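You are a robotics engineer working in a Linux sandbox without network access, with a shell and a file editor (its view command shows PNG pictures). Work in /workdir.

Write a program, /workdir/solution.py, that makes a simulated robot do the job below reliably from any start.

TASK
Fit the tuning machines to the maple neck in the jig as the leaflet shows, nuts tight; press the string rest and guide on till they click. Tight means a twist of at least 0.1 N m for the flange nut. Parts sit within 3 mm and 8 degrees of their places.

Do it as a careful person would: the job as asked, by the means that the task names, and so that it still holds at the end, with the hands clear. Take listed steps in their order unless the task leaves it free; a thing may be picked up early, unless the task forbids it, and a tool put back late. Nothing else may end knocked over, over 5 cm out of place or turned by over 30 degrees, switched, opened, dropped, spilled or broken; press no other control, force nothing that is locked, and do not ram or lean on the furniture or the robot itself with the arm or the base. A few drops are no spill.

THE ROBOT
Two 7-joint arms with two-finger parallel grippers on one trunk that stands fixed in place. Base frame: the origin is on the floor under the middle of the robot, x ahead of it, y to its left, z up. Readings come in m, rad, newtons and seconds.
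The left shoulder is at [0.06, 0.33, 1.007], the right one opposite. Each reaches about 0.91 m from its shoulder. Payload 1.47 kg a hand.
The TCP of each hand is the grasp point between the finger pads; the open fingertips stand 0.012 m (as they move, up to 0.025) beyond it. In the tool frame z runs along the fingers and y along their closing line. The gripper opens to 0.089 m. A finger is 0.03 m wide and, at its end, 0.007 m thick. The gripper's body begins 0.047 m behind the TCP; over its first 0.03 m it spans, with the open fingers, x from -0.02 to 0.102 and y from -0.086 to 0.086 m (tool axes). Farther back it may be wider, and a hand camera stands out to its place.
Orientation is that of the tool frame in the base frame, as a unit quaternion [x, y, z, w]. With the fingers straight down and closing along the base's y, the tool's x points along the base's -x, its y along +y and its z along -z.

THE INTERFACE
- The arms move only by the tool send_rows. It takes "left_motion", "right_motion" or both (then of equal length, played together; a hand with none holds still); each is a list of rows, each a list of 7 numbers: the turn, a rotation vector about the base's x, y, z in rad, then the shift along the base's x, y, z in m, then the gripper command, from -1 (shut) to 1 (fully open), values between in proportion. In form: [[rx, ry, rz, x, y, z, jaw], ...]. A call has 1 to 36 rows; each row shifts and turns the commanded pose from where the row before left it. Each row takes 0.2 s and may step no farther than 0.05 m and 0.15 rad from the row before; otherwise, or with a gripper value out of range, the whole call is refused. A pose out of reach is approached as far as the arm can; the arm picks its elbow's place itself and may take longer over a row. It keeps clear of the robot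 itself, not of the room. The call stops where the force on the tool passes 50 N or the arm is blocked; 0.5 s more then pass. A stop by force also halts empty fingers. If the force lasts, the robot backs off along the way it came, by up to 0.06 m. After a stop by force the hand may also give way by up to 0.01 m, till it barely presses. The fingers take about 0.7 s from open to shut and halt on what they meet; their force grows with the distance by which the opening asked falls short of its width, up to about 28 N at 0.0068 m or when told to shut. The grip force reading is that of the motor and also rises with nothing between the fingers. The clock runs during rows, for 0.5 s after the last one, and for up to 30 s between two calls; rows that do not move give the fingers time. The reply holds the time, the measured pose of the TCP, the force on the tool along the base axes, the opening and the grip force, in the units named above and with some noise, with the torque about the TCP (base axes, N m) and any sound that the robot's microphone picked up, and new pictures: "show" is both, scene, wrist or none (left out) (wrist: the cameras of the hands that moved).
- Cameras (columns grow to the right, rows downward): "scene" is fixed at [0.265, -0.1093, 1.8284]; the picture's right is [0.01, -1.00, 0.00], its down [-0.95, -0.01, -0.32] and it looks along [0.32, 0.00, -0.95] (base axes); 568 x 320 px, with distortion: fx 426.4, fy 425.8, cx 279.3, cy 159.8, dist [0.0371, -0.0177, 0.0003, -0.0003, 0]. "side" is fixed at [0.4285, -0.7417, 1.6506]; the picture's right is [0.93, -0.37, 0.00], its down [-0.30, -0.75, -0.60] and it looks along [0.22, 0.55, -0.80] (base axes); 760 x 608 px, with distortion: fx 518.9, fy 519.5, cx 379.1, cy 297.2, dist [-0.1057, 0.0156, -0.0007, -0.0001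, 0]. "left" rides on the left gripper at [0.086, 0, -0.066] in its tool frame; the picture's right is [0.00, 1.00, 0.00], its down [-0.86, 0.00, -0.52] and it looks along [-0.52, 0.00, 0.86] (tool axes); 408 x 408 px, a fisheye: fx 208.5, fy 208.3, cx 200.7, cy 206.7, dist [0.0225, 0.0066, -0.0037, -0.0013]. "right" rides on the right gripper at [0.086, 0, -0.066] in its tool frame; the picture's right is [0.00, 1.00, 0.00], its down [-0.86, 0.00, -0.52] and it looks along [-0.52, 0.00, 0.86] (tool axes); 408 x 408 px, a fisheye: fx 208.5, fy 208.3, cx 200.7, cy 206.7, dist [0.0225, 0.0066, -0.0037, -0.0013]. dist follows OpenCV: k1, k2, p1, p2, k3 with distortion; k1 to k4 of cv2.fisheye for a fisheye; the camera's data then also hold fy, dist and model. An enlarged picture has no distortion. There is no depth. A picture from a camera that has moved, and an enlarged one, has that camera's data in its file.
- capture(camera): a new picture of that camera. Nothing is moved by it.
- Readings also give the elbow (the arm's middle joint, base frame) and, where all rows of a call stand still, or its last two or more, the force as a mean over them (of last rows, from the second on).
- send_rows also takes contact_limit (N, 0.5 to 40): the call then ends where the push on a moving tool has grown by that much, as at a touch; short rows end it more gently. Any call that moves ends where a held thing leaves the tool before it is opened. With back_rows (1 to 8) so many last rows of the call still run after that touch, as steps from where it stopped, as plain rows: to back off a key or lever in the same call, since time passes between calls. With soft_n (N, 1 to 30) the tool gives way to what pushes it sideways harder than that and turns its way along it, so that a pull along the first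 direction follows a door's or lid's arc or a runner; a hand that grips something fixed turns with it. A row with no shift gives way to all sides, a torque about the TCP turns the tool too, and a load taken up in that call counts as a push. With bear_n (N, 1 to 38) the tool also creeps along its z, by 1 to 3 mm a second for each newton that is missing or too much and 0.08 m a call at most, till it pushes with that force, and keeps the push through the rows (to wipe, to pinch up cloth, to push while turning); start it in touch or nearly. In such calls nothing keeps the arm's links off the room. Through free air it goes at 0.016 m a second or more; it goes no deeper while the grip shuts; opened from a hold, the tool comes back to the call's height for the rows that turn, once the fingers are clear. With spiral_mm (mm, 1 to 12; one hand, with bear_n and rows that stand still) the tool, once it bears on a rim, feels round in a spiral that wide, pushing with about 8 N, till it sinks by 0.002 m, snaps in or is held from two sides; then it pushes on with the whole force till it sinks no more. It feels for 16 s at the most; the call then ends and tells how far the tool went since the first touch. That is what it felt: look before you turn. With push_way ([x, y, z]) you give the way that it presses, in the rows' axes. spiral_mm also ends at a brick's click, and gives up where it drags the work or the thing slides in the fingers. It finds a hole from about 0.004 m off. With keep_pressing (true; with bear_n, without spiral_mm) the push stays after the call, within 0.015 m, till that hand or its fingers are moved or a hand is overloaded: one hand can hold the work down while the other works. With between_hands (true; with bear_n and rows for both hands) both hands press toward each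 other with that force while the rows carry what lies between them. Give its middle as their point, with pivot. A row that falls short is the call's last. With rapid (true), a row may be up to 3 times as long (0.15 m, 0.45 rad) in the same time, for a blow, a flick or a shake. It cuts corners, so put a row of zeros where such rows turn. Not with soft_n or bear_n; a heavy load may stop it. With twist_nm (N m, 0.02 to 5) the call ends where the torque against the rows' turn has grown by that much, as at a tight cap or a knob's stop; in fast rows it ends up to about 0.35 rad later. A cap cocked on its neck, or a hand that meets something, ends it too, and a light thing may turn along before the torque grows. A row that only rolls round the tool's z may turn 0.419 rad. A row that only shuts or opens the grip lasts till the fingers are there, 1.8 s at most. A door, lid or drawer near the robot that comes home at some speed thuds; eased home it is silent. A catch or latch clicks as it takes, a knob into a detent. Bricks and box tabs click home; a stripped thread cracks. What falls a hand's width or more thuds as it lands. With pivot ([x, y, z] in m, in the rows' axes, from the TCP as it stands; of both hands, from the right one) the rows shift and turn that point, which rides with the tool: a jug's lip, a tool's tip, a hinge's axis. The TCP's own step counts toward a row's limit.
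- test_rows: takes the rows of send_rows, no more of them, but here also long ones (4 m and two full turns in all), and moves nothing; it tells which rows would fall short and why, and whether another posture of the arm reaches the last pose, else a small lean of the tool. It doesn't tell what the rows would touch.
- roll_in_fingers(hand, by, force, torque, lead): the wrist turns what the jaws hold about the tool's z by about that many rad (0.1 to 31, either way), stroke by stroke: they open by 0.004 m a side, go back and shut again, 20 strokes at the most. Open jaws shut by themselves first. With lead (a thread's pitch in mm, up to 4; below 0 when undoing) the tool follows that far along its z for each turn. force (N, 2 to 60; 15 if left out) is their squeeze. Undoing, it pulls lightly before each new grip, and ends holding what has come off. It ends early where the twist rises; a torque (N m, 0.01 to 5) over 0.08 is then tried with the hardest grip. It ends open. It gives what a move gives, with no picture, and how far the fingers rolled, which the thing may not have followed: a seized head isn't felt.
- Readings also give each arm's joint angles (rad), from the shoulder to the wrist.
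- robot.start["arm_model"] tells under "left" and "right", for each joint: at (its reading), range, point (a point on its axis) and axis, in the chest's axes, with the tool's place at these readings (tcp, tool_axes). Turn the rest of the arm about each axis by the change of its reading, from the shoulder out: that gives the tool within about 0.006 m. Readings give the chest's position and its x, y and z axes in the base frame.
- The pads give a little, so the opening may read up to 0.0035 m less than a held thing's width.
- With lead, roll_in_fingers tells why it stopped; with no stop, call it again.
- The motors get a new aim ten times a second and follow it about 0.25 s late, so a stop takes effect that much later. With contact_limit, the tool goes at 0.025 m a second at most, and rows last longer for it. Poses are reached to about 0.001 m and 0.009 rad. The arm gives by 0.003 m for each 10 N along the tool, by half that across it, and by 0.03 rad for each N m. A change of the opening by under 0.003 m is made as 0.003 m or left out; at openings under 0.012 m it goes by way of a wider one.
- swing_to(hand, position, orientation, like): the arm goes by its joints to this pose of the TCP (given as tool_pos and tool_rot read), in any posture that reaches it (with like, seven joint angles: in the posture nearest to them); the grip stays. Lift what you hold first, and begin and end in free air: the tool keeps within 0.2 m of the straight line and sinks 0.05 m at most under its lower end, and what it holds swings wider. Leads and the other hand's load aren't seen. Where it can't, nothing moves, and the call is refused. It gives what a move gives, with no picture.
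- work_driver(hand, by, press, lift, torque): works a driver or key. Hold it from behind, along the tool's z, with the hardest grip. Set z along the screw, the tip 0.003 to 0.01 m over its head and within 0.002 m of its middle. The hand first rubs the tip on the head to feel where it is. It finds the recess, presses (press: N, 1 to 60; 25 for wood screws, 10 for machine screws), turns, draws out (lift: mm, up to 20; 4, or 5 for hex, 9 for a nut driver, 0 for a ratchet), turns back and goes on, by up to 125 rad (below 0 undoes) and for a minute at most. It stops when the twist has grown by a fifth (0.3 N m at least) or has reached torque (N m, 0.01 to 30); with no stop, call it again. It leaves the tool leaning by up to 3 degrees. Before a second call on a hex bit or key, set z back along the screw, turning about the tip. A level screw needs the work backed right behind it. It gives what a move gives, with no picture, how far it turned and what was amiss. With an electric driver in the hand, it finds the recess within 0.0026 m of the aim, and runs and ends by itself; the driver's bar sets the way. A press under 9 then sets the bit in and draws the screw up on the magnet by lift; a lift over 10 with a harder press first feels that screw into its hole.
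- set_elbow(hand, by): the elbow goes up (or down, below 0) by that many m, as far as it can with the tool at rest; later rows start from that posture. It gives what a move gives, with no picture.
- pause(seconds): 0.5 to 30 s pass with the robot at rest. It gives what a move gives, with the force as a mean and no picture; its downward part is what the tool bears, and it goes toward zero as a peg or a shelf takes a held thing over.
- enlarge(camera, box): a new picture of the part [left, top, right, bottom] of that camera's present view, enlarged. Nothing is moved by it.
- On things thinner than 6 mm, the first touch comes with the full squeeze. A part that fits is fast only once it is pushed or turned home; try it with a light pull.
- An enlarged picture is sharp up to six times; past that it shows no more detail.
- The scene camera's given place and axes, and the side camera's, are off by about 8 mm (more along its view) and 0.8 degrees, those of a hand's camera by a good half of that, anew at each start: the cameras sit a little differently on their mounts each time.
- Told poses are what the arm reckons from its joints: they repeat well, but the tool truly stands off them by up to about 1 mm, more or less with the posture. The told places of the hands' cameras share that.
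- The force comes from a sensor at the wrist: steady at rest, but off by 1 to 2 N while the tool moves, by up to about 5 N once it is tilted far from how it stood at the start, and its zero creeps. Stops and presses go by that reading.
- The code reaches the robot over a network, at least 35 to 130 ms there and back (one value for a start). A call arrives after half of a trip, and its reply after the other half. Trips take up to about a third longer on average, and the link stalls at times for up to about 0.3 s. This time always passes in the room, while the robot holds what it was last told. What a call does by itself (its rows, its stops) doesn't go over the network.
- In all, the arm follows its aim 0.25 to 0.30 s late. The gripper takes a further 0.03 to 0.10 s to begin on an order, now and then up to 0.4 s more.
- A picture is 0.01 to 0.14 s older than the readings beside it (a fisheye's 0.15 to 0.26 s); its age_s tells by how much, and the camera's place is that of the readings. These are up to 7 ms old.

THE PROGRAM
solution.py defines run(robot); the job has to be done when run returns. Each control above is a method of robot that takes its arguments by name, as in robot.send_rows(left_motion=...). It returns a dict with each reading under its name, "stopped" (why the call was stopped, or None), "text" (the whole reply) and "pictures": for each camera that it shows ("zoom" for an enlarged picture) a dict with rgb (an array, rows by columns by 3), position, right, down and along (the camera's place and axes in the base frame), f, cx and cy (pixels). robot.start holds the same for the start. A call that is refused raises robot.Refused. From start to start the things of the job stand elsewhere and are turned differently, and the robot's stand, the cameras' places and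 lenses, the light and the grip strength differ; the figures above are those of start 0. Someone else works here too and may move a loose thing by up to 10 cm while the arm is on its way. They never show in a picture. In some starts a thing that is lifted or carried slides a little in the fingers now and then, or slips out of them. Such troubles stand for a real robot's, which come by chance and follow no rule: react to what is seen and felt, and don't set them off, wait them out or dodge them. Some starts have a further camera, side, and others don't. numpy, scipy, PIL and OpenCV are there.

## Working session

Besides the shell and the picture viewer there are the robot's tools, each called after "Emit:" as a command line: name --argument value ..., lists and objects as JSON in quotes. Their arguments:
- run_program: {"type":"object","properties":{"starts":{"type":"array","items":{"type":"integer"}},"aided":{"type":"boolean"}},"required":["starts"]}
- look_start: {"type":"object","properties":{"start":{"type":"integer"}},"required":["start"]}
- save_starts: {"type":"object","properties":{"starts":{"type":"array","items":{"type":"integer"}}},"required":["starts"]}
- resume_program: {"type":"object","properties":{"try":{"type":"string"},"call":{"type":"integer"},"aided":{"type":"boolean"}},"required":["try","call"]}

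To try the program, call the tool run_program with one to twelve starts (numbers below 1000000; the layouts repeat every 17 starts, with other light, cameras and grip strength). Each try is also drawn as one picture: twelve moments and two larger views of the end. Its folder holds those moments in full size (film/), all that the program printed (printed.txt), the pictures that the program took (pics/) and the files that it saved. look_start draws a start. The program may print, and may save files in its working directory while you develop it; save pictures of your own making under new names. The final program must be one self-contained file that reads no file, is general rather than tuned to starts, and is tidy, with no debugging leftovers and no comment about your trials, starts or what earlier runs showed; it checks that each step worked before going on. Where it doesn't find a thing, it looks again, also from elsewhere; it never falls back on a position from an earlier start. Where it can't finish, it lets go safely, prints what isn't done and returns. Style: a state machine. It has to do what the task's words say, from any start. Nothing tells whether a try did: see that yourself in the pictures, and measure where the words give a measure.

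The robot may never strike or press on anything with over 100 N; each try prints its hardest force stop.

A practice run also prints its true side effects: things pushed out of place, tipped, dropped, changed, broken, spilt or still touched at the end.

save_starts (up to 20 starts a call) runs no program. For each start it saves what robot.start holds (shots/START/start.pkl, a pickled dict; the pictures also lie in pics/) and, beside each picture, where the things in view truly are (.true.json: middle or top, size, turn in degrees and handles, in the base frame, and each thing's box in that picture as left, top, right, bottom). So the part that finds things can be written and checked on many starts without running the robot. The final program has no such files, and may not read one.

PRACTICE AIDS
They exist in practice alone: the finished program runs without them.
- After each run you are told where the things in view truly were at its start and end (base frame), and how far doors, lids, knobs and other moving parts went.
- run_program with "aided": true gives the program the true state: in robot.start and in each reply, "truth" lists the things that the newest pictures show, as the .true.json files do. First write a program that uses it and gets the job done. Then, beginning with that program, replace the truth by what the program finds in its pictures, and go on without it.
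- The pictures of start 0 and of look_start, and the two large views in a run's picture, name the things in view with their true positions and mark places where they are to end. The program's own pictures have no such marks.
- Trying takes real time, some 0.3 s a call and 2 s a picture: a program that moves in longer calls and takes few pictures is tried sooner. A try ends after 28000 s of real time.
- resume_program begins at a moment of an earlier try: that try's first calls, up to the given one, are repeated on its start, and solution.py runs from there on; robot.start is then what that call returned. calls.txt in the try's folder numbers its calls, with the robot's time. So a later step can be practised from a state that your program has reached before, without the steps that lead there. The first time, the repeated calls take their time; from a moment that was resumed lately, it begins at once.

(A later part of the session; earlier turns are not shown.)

View /workdir/pics/m.png

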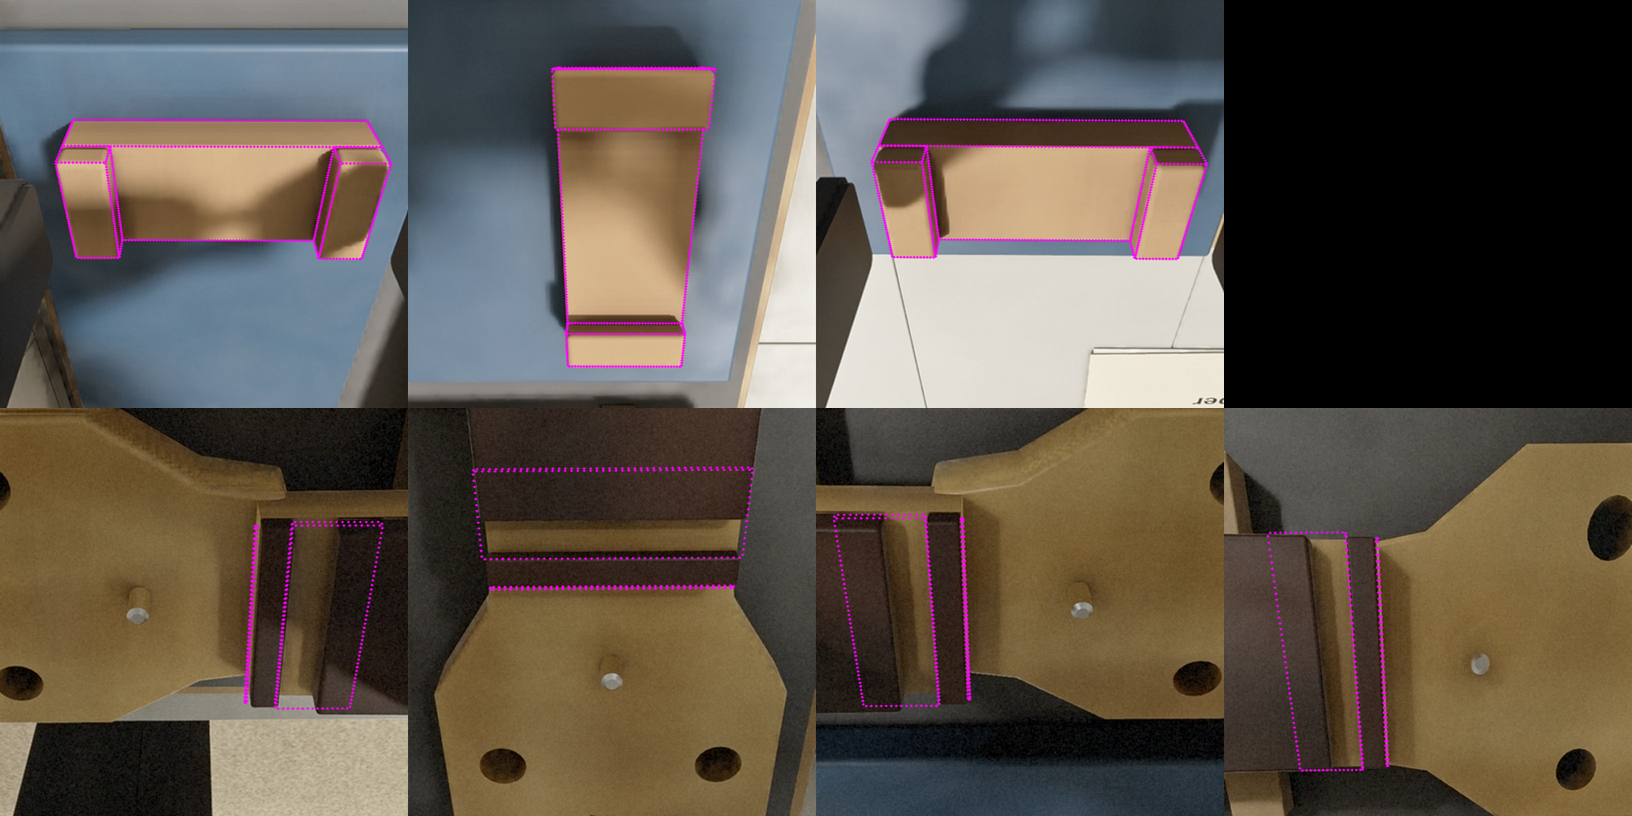

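```bash
cd /workdir && ls && cat mk.sh && cat src/00_head.py src/10_shapes.py
```

```text
ba.py
ba2.py
c5.py
cal5.npy
dims.py
dims2.py
e1.py
e2.py
e3.py
e4.py
e5.py
e6.py
lib0.py
mk.sh
mont.py
pics
runs
shots
solution.py
src
start0
tab.py
vis0.py
#!/bin/bash
# mk.sh exp.py : development build
cat src/[0-8]*.py src/dbg.py "$@" > solution.py; python3 -c "import ast;ast.parse(open('solution.py').read())"; date
"""Fits six tuning machines, their nuts, the string guide and the string rest to a guitar neck."""
import itertools

import cv2
import numpy as np
from scipy.optimize import least_squares
from scipy.spatial import ConvexHull
from scipy.spatial.transform import Rotation

MM = 1e-3
UP = np.array([0.0, 0.0, 1.0])


class Trouble(Exception):
    """A step cannot be finished."""


# ---------------------------------------------------------------- geometry

def vec(x=0.0, y=0.0, z=0.0):
    """A vector given in millimetres."""
    return np.array([x, y, z], float) * MM


def turn(axis, degrees):
    return Rotation.from_euler(axis, degrees, degrees=True).as_matrix()


def rotvec(matrix):
    return Rotation.from_matrix(matrix).as_rotvec()


def wrap(degrees, period=360.0):
    return (degrees + period / 2) % period - period / 2


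def heading(v):
    return np.degrees(np.arctan2(v[1], v[0]))


def norm(v):
    return np.linalg.norm(v, axis=-1)


class Pose:
    """A rigid placement; a @ b chains two, a(points) maps points."""

    def __init__(self, p=(0.0, 0.0, 0.0), R=np.eye(3)):
        self.p, self.R = np.array(p, float), np.array(R, float)

    def __call__(self, points):
        return np.asarray(points) @ self.R.T + self.p

    def __matmul__(self, other):
        return Pose(self(other.p), self.R @ other.R)

    def inverse(self):
        return Pose(-self.p @ self.R, self.R.T)

    def shifted(self, by):
        return Pose(self.p + by, self.R)

    def raised(self, by):
        return self.shifted(by * UP)

    def twisted(self, twist):
        """Shifted by twist[:3] and turned about its own origin by twist[3:], in outer axes."""
        return Pose(self.p + twist[:3], Rotation.from_rotvec(twist[3:]).as_matrix() @ self.R)

    @property
    def yaw(self):
        return heading(self.R[:, 1]) - 90.0

    @property
    def tilt(self):
        return np.degrees(np.arccos(np.clip(self.R[2, 2], -1.0, 1.0)))


def upright(p, yaw=0.0):
    return Pose(p, turn('z', yaw))


def pointing(yaw, pitch=0.0):
    """Tool axes with the fingers down; a pitch above 0 leans the tool so that its camera rises."""
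    return turn('z', yaw) @ turn('y', 180.0 + pitch)


# ---------------------------------------------------------------- shapes (millimetres)

def box(x0, x1, y0, y1, z0, z1):
    return np.array(list(itertools.product((x0, x1), (y0, y1), (z0, z1))), float)


def lathe(profile, sides=24, phase=0.0):
    """The corners of a body of revolution about z, from (radius, height) pairs."""
    a = np.radians(phase) + np.arange(sides) * 2 * np.pi / sides
    return np.concatenate([np.c_[r * np.cos(a), r * np.sin(a), np.full(sides, z)] for r, z in profile])


def blocked(planes, points, rays, margin):
    """Which of the segments from points along rays pass through a convex solid."""
    gap = points @ planes[:, :3].T + planes[:, 3] + margin
    rate = rays @ planes[:, :3].T
    rate[np.abs(rate) < 1e-12] = 1e-12
    t = -gap / rate
    return np.where(rate > 0, t, 1.0).min(1) > np.where(rate < 0, t, 0.0).max(1).clip(0.0)


def hull_planes(corners):
    return np.unique(ConvexHull(corners).equations.round(7), axis=0)


class Shape:
    """Convex solids and flat rims, kept as points along their edges."""

    def __init__(self, solids, rims=(), step=1.0, outline=False):
        self.outline = outline
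        self.solids = [corners * MM for corners in solids]
        self.planes = [hull_planes(corners) for corners in self.solids]
        edges = []
        for index, corners in enumerate(self.solids):
            hull = ConvexHull(corners)
            normals = hull.equations[:, :3]
            for face, side in itertools.product(range(len(normals)), range(3)):
                other = hull.neighbors[face, side]
                bend = normals[face] @ normals[other]
                if other > face and bend < 0.9999:
                    a, b = corners[np.delete(hull.simplices[face], side)]
                    edges.append((a, b, normals[face], normals[other], index, bend < 0.88 and not outline))
        for rim in rims:
            edges += [(a * MM, b * MM, UP, UP, -1, True) for a, b in zip(rim[:-1], rim[1:])]
        rows = []
        for a, b, *rest in edges:
            count = max(1, round(norm(b - a) / (step * MM)))
            rows += [(a + (b - a) * (i + 0.5) / count, (b - a) / norm(b - a), *rest) for i in range(count)]
        self.points, self.tangents, self.left, self.right, self.solid, self.crease = map(np.array, zip(*rows))

    def seen_from(self, eye):
        """Indices of the edge points that show from eye, which is given in the shape's frame."""
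        rays = eye - self.points
        a, b = (rays * self.left).sum(1) > 0, (rays * self.right).sum(1) > 0
        shown = np.flatnonzero((a != b) | (self.crease & a & b))
        for index, planes in enumerate(self.planes):
            back = rays[shown] * (0.3 if self.outline else 0.0)
            hidden = blocked(planes, self.points[shown] - back, rays[shown] + back, -2e-5 if self.outline else 2e-5)
            shown = shown[~hidden | (self.solid[shown] == index)]
        return shown


def circle(radius, x=0.0, y=0.0, z=0.0):
    ring = lathe([(radius, z)], 32) + [x, y, 0.0]
    return np.r_[ring, ring[:1]]


# The jig's frame lies on its plate amid the nests, the neck's on the headstock amid the holes;
# y runs toward the headstock's end. A part's frame lies in the middle of its foot.
POSTS = np.array([[x, y, 0.0] for y in (-40.0, 0.0, 40.0) for x in (24.0, -24.0)])
HOLE_RADIUS = 5.25
NEST_WALLS = [box(-14.5, -11.5, -14.5, 14.5, 0, 5.8), box(-11.5, 14.5, 11.5, 14.5, 0, 5.8),
              box(-11.5, 14.5, -14.5, -11.5, 0, 5.8), box(11.5, 14.5, 5.1, 11.5, 0, 5.8),
              box(11.5, 14.5, -11.5, -5.1, 0, 5.8)]
NESTS = Shape([(wall + [26.0, y, 0.0]) * [np.sign(x), 1, 1] for x, y, _ in POSTS for wall in NEST_WALLS],
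              step=2.5, outline=True)
HOLES = Shape([], [circle(HOLE_RADIUS, x, y) for x, y, _ in POSTS])
TUNER = Shape([box(-10.6, 10.6, -8.7, 12.5, 0.2, 11.6),
               lathe([(4.35, 11.6), (4.35, 32.4), (3.3, 33.5)]),
               lathe([(3.1, 33.5), (3.1, 43.6), (2.05, 44.7)]),
               lathe([(1.75, 12.5), (1.75, 24.1)], 16)[:, [0, 2, 1]] + [0, 0, 6.6],
               np.array([[s * x, y, z] for s in (-1, 1) for z in (5.0, 9.2)
                         for x, y in ((4.7, 24.1), (9.55, 31.85), (6.9, 38.8))])])
NUT = Shape([lathe([(8.9, 0), (8.9, 1.0)]), lathe([(8.1, 1.0), (8.1, 8.1)], 6, 30)], [circle(4.85, z=8.1)], step=0.7)
GUIDE = Shape([lathe([(5.5, 0), (5.5, 9.0)]), lathe([(6.2, 9.0), (6.2, 10.5), (5.2, 11.4)])], step=0.7, outline=True)
REST = Shape([box(-20.9, 20.9, -2.8, 2.8, -5.8, 5.8)], outline=True)
```

```bash
cd /workdir && cat src/20_vision.py src/30_arm.py
```

```text
# ---------------------------------------------------------------- pictures

CAMERA_MOUNT = Pose([0.0864, 0.0, -0.0666], turn('y', -31.245) @ turn('z', 90.0))
FREE = np.eye(6)
SLIDING = FREE[:, [0, 1]]
PLANAR = FREE[:, [0, 1, 5]]
LEVEL = FREE[:, [0, 1, 2, 5]]


class Lens:
    """Maps between points in a camera's frame and pixels."""

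    def __init__(self, data):
        self.f = np.array([data['f'], data.get('fy', data['f'])])
        self.centre = np.array([data['cx'], data['cy']])
        self.size = np.array(data['rgb'].shape[1::-1])
        self.bend = np.array(data['dist'], float) if data.get('model') == 'fisheye' else None

    def project(self, v):
        if self.bend is None:
            return v[..., :2] / np.maximum(v[..., 2:], 1e-6) * self.f + self.centre
        r = np.maximum(norm(v[..., :2]), 1e-12)
        angle = np.minimum(np.arctan2(r, v[..., 2]), 1.4)
        radius = angle * (1 + sum(k * angle ** (2 * i + 2) for i, k in enumerate(self.bend)))
        return v[..., :2] * (radius / r)[..., None] * self.f + self.centre

    def rays(self, pixels):
        """Directions through the pixels of an enlarged picture."""
        flat = (np.asarray(pixels, float) - self.centre) / self.f
        return np.concatenate([flat, np.ones(flat.shape[:-1] + (1,))], -1)


class View:
    """A picture from a hand's camera, with the pose that the tool had."""

    def __init__(self, data, tcp, mount, opening):
        self.rgb, self.lens, self.opening = data['rgb'], Lens(data), opening
        axes = Rotation.from_matrix(np.array([data['right'], data['down'], data['along']]).T).as_matrix()
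        self.tool = Pose(tcp, axes @ CAMERA_MOUNT.R.T)
        self.camera = self.tool @ mount
        self.tones = cv2.GaussianBlur(np.sqrt(self.rgb.astype(np.float32) / 255 + 0.01), (0, 0), 0.9)
        self.fingers = [hull_planes(self.tool(corners)) for corners in hand_solids(opening)]

    def project(self, points):
        return self.lens.project((np.asarray(points) - self.camera.p) @ self.camera.R)

    def on_plane(self, pixels, z):
        rays = self.lens.rays(pixels) @ self.camera.R.T
        return self.camera.p + rays * (z - self.camera.p[2]) / rays[..., 2:]

    def scale(self, point):
        """Pixels to the metre at that point."""
        return self.lens.f[0] / ((point - self.camera.p) @ self.camera.R[:, 2])

    def shows(self, points):
        """Which points lie in the picture and are not behind the hand."""
        pixels = self.project(points)
        shown = ((pixels > 3) & (pixels < self.lens.size - 4)).all(-1)
        for planes in self.fingers:
            shown &= ~blocked(planes, points, self.camera.p - points, 0.0)
        return shown

    def sample(self, image, pixels):
        pixels = pixels.astype(np.float32)
        return cv2.remap(image, pixels[..., 0], pixels[..., 1], cv2.INTER_LINEAR, borderMode=cv2.BORDER_REPLICATE)

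    def edges(self, shape, pose):
        """Indices, places and picture directions of those of a shape's edge points that show."""
        index = shape.seen_from(pose.inverse()(self.camera.p))
        index = index[self.shows(pose(shape.points[index]))]
        points = pose(shape.points[index])
        along = self.project(points + shape.tangents[index] @ pose.R.T * 1e-4) - self.project(points)
        return index, points, along / (norm(along)[:, None] + 1e-12)

    def snap(self, points, along, reach):
        """For each point the nearest clear edge across it: where it lies, its normal and its weight."""
        pixels, across = self.project(points), along[:, ::-1] * [-1, 1]
        steps = np.arange(-reach - 1, reach + 1.01, 0.5)
        line = pixels[:, None] + across[:, None] * steps[:, None]
        tones = np.mean([self.sample(self.tones, line + k * along[:, None]) for k in (-2, 0, 2)], 0)
        slope = norm(tones[:, 2:] - tones[:, :-2])
        before, middle, after, steps = slope[:, :-2], slope[:, 1:-1], slope[:, 2:], steps[2:-2]
        merit = ((middle >= before) & (middle >= after)) * np.minimum(middle, 0.06) * np.exp(-(steps / reach) ** 2)
        pick = np.arange(len(points)), merit.argmax(1)
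        curve = np.minimum(before[pick] - 2 * middle[pick] + after[pick], -1e-9)
        offset = steps[pick[1]] + np.clip(0.25 * (before[pick] - after[pick]) / curve, -0.5, 0.5)
        weight = np.minimum(middle[pick] / 0.04, 1.0) ** 2 * (merit[pick] > 0)
        return pixels + across * offset[:, None], across, weight


def finger_reach(opening):
    """How far the fingertips stand beyond the TCP at that opening."""
    return np.interp(opening / MM, (0, 8, 14, 30, 42, 55, 70, 89), (24.4, 25.0, 25.2, 25.0, 23.8, 21.9, 18.9, 12.1)) * MM


def hand_solids(opening):
    """The fingers, their links and the gripper's body, a little oversize, in the tool's frame."""
    half, tip = opening / MM / 2, finger_reach(opening) / MM
    finger = [box(-15.5, 15.5, half - 0.3, half + 7.5, tip - 45, tip + 0.3),
              np.r_[box(-11, 11, half, half + 14, tip - 14, tip - 13), box(-11, 11, half, half + 17, tip - 45, tip - 44)],
              np.r_[box(-21, 21, half, half + 21, tip - 34, tip - 33), box(-21, 21, 5, half + 50, -50, -49)]]
    return [c * [1, side, 1] * MM for c in finger for side in (-1, 1)] + [box(-40, 35, -50, 50, -100, -45) * MM]


def refine(views, shape, pose, freedom, reaches=(6, 4, 3, 2)):
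    """Moves a shape within its freedom till its edges lie on the pictures' edges."""
    for reach in reaches:
        matches = []
        for view in views:
            index, points, along = view.edges(shape, pose)
            if len(index):
                matches.append((view, shape.points[index], *view.snap(points, along, reach)))
        if not matches:
            break
        strength = np.concatenate([match[4] for match in matches])

        def misses(trial):
            return np.concatenate([((view.project(trial(points)) - found) * across).sum(1)
                                   for view, points, found, across, _ in matches])

        for _ in range(4):
            miss = misses(pose)
            slopes = np.array([misses(pose.twisted(1e-5 * way)) - miss for way in freedom.T]).T / 1e-5
            weighted = slopes.T * strength / (1 + (miss / (0.3 * reach)) ** 2)
            damping = np.diag(1e6 * norm(freedom[:3].T) ** 2 + 100.0)
            pose = pose.twisted(-freedom @ np.linalg.solve(weighted @ slopes + damping, weighted @ miss))
    return pose


def support(views, shape, pose):
    """The share of a shape's showing edges that the pictures bear out."""
    votes = []
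    for view in views:
        index, points, along = view.edges(shape, pose)
        if len(index):
            found, _, weight = view.snap(points, along, 4)
            slack = max(0.8, 0.2 * MM * view.scale(pose.p))
            votes.append(np.sqrt(weight) * np.exp(-0.5 * (norm(found - view.project(points)) / slack) ** 2))
    return float(np.concatenate(votes).mean()) if votes else 0.0


def search(view, shape, poses, radius, step=0.7 * MM, keep=3):
    """Slides a shape level about each of the poses and returns the places where it fits best."""
    tones = cv2.GaussianBlur(view.tones, (0, 0), max(0.5, 0.5 * step * view.scale(poses[0].p)))
    gx, gy = cv2.Sobel(tones, cv2.CV_32F, 1, 0) / 8, cv2.Sobel(tones, cv2.CV_32F, 0, 1) / 8
    xx, xy, yy = (gx * gx).sum(2), (gx * gy).sum(2), (gy * gy).sum(2)
    field = np.dstack([xx - yy, 2 * xy]) / (xx + yy + 0.006 ** 2)[..., None]
    line = np.arange(-radius, radius + step / 2, step)
    grid = np.array([[x, y, 0.0] for x in line for y in line if np.hypot(x, y) <= radius + step / 2])
    found = []
    for pose in poses:
        index, points, along = view.edges(shape, pose)
        if len(index) < 20:
            continue
        few = slice(None, None, len(index) // 100 + 1)
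        points, (tx, ty) = points[few], along[few].T
        seen = view.sample(field, view.project(grid[:, None] + points))
        merit = (seen[..., 0] * (ty * ty - tx * tx) - seen[..., 1] * 2 * tx * ty).mean(1)
        found.append((merit.max(), pose.shifted(grid[merit.argmax()])))
    return [pose for _, pose in sorted(found, key=lambda entry: -entry[0])[:keep]]


def locate(view, shape, poses, radius, freedom, keep=3):
    """The best fit of a shape near the poses, with its support."""
    fits = [refine([view], shape, pose, freedom) for pose in search(view, shape, poses, radius, keep=keep)]
    return max(((pose, support([view], shape, pose)) for pose in fits), key=lambda fit: fit[1], default=(poses[0], 0.0))


# ---------------------------------------------------------------- arms

FULL_OPENING = 0.089
TIP = 25.1 * MM


class Arm:
    """One arm with its gripper and its camera."""

    def __init__(self, robot, side):
        self.robot, self.side, self.reading = robot, side, robot.start
        self.shoulder = np.array(robot.start['chest position']) + robot.start['arm_model'][side]['point'][0]
        self.lens = Lens(robot.start['pictures'][side])
        self.mount = CAMERA_MOUNT
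        self.aim = self.pose
        self.jaw = float(np.clip(2 * self.opening / FULL_OPENING - 1, -1, 1))

    def read(self, name):
        return np.array(self.reading[f'{self.side}_{name}'], float)

    @property
    def pose(self):
        return Pose(self.read('tool_pos'), Rotation.from_quat(self.read('tool_rot')).as_matrix())

    @property
    def opening(self):
        return float(self.read('width'))

    def slack(self, pose):
        """How much farther out the arm could still reach than to that pose."""
        wrist = pose.p - 0.247 * pose.R[:, 2] - self.shoulder
        along = wrist @ pose.R[:, 2]
        return 0.647 - np.hypot(along, np.sqrt(max(wrist @ wrist - along ** 2, 0.0)) - 0.076)

    def winding(self, pose):
        """How far the last joint stands from the middle of its range at that pose, in degrees."""
        return wrap(pose.yaw - heading(pose.p - self.shoulder) - 180.0)

    def reaches(self, pose, margin=6 * MM):
        return self.slack(pose) > margin and abs(self.winding(pose)) < 155.0

    def send(self, poses, hold=0, **options):
        """Plays the poses as rows; tells whether a stop ended them early."""
        poses = list(poses)
        poses += [poses[-1] if poses else self.aim] * hold
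        for first in range(0, len(poses), 36):
            path = [self.aim] + poses[first:first + 36]
            rows = [[*rotvec(b.R @ a.R.T).tolist(), *(b.p - a.p).tolist(), self.jaw] for a, b in zip(path, path[1:])]
            self.reading = self.robot.send_rows(**{f'{self.side}_motion': rows}, **options)
            if self.reading['stopped']:
                self.resync()
                return True
            self.aim = path[-1]
        return False

    def resync(self):
        self.aim = self.pose

    def path(self, start, goal, step=0.04):
        """Poses along a straight line; the tool turns the way round that the last joint allows."""
        spin = wrap(goal.yaw - start.yaw)
        if abs(spin) > 25.0:
            now = self.winding(start)
            if start is self.aim:
                joint = np.degrees(self.read('joint angles')[6]) * (1 if self.side == 'left' else -1)
                now = joint + wrap(now - joint)
            spin += 360.0 * round((self.winding(goal) - now - spin) / 360.0)
        lean = rotvec(start.R.T @ turn('z', -spin) @ goal.R)
        count = int(max(1, np.ceil(norm(goal.p - start.p) / step), np.ceil((abs(np.radians(spin)) + norm(lean)) / 0.145)))
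        return [Pose(start.p + t * (goal.p - start.p), turn('z', t * spin) @ start.R @ Rotation.from_rotvec(t * lean).as_matrix())
                for t in np.arange(1, count + 1) / count]

    def move(self, *goals, step=0.04, hold=0, **options):
        poses = []
        for goal in goals:
            poses += self.path(poses[-1] if poses else self.aim, goal, step)
        return self.send(poses, hold, **options)

    def settle(self, goal, within=0.25 * MM, tries=8):
        """Brings the tool to rest within that distance, sideways, of the goal."""
        self.move(goal, hold=3)
        for attempt in range(tries):
            miss = self.pose.p - goal.p
            if norm(miss[:2]) < within:
                return
            self.aim = self.aim.shifted(0.4 * (self.pose.p - self.aim.p))
            self.send([goal.raised(2 * MM), goal], hold=2)

    def grip(self, opening):
        """Drives the jaws to that opening, or onto what lies between them."""
        self.jaw = float(np.clip(2 * opening / FULL_OPENING - 1, -1, 1))
        self.send([], hold=2)
        return self.opening

    def wait(self, seconds=0.5):
        self.reading = self.robot.pause(seconds=seconds)

    def look(self, point=None, radius=0.0):
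        """A whole picture, or one enlarged to that radius about a point."""
        if point is None:
            data = self.robot.capture(camera=self.side)['pictures'][self.side]
        else:
            camera = self.pose @ self.mount
            half = int(np.clip(self.lens.f[0] * radius / norm(point - camera.p), 34, 130))
            x, y = np.clip(self.lens.project(camera.inverse()(point)), half, self.lens.size - half).astype(int).tolist()
            data = self.robot.enlarge(camera=self.side, box=[x - half, y - half, x + half, y + half])['pictures']['zoom']
        return View(data, self.read('tool_pos'), self.mount, self.opening)

    def viewpoint(self, point, yaw, distance, angle, pitch=0.0):
        """The tool's pose from which the camera sees a point that many degrees off the tool's axis."""
        R, a = pointing(yaw, pitch), np.radians(angle)
        return Pose(point - R @ (self.mount.p + distance * np.array([-np.sin(a), 0.0, np.cos(a)])), R)
```

```bash
cd /workdir && cat src/dbg.py c5.py e6.py; cat tab.py | head -30
```

```text
# ---- development aids (not part of the final program)
import pickle, time
from PIL import Image
np.set_printoptions(precision=4, suppress=True, linewidth=170)
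Pose.__repr__ = lambda s: '<%s yaw %.1f tilt %.1f>' % ((s.p * 1e3).round(1).tolist(), wrap(s.yaw), s.tilt)
_N = [0]
_view_init = View.__init__
def _vi(s, data, tcp, mount, opening):
    _view_init(s, data, tcp, mount, opening)
    if not globals().get('OFFLINE'):
        _N[0] += 1; s.n = _N[0]
        pickle.dump(({k: v for k, v in data.items() if k != 'rgb'}, tcp, mount.p, mount.R, opening), open('v%03d.pkl' % s.n, 'wb'))
        Image.fromarray(data['rgb']).save('v%03d.jpg' % s.n, quality=97, subsampling=0)
View.__init__ = _vi
def load(run, n):
    import glob
    f = glob.glob('/workdir/runs/%03d_*/v%03d.pkl' % (run, n))[0]
    data, tcp, p, R, o = pickle.load(open(f, 'rb')); data['rgb'] = np.array(Image.open(f[:-4] + '.jpg'))
    v = View(data, tcp, Pose(p, R), o); v.n = n
    return v
def overlay(view, *fits, sc=1.5):
    im = cv2.resize((np.clip(view.rgb / 255., 0, 1) ** 0.7 * 255).astype(np.uint8), None, fx=sc, fy=sc, interpolation=cv2.INTER_CUBIC)
    for shape, pose in fits:
        for u in view.project(view.edges(shape, pose)[1]):
            cv2.circle(im, tuple(((u + .5) * sc * 16 - 8).astype(int).tolist()), 14, (255, 0, 255), -1, cv2.LINE_AA, 4)
    return im
def show(view, *fits):
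    Image.fromarray(overlay(view, *fits)).save('o%03d.jpg' % view.n, quality=90)
def rep(a, t=''):
    r = a.reading
    extra = [l for l in r['text'].split('\n') if not l.startswith(('left', 'right', 'chest', 'clock'))]
    print(t, 't%.0f' % r['clock'], a.pose.__repr__().split(' tilt')[0], 'F', a.read('force').tolist(), 'T', a.read('wrist_torque').tolist(), 'w %.1f' % (a.opening * 1e3), a.read('gripper_force'), '|'.join(extra)[:TEXT], flush=True)
TEXT = 60
def setup5(robot):
    L,R=Arm(robot,'left'),Arm(robot,'right')
    L.mount=CAMERA_MOUNT@Pose(vec(-1.4934,0.7015,-3.4863),Rotation.from_rotvec(np.radians([-0.1257,0.2441,0.3645])).as_matrix())
    L.mount=L.mount.shifted(vec(z=1.4))
    return L,R,upright(vec(569.1,8.9,774.0),-0.2)
def run(robot):
    L,R,jig=setup5(robot)
    R.move(Pose([0.42,-0.35,1.02],pointing(-90)))
    T=[t for t in robot.start['truth'] if t['name']=='tuning machine']
    L.grip(0.022)
    for t,post,beta in zip(T,POSTS,(0,0,60,90,-90,45)):
        g=upright([*t['centre'][:2],0.759],t['yaw'])@Pose(vec(y=-15))
        nest=jig@upright(post*MM,-90*np.sign(post[0]))
        hold=Pose(vec(z=22)+TIP*UP,pointing(-90+beta))
        if not L.reaches(g@hold) or not L.reaches(nest@hold): hold=Pose(hold.p,pointing(-90+beta+50)); print('alt')
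        L.move(Pose([*L.aim.p[:2],0.87],L.aim.R),(g@hold).raised(0.05),hold=4)
        v=L.look(g(vec(0,10,15)),0.04)
        g,s=locate(v,TUNER,[g@upright(vec(),a) for a in(-5,0,5)],4*MM,PLANAR); show(v,(TUNER,g)); print('tuner',g,s)
        L.settle((g@hold).raised(0.0),0.3*MM); rep(L,'at')
        L.grip(0); rep(L,'grip')
        inhand=L.pose.inverse()@g
        L.move(L.aim.raised(0.06),(nest@hold).raised(0.06),(nest@hold).raised(0.012),hold=4)
        v=L.look(nest(vec(0,8,20)),0.035)
        p0=v.tool@inhand
        p1=refine([v],TUNER,p0,PLANAR); p2=refine([v],TUNER,p1,FREE); show(v,(TUNER,p1),(NESTS,jig)); print(' inhand',p0,p1,p2,support([v],TUNER,p1))
        inhand=v.tool.inverse()@p1
        goal=nest@inhand.inverse(); goal=Pose(nest.p+ (pointing(goal.yaw)@-inhand.p),pointing(goal.yaw))
        L.settle(goal.raised(7.5*MM)); rep(L,'above')
        L.move(goal.raised(-2*MM),step=0.002,contact_limit=3); rep(L,'down'); print('   depth',(L.pose.p-goal.p)*1e3)
        L.grip(0.02); L.move(L.aim.raised(0.05),hold=4)
        v=L.look(nest(vec(0,10,15)),0.035); p,s=locate(v,TUNER,[nest],3*MM,PLANAR); show(v,(TUNER,p)); print(' placed',nest.inverse()@p,s)
    L.move(L.aim.raised(0.05))
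import json,glob,pickle,numpy as np
for i in range(17):
    th={}
    for f in glob.glob(f'shots/{i}/pics/*.true.json'):
        for t in json.load(open(f))['things']:
            th[(t['name'],tuple(t['centre']))]=t
    d=pickle.load(open(f'shots/{i}/start.pkl','rb'))
    print('==',i,list(d['pictures']),d['left_tool_pos'],d['right_tool_pos'], d['chest position'])
    b=[t for t in th.values() if t['name']=='neck kit board'][0]
    a=np.radians(b['yaw']); R=np.array([[np.cos(a),-np.sin(a)],[np.sin(a),np.cos(a)]])
    print(' board',b['centre'],b['yaw'],b['size'])
    for k in sorted(th):
        t=th[k]
        if t is b: continue
        p=R.T@(np.array(t['centre'][:2])-b['centre'][:2])
        if i<4 or t['name'] not in('flange nut','tuning machine') or t['tilt']: print('   ',t['name'],t['centre'],'loc',p.round(3),(t['yaw']-b['yaw']+180)%360-180,t['tilt'],t['size'],t['foot_top_z'])
```

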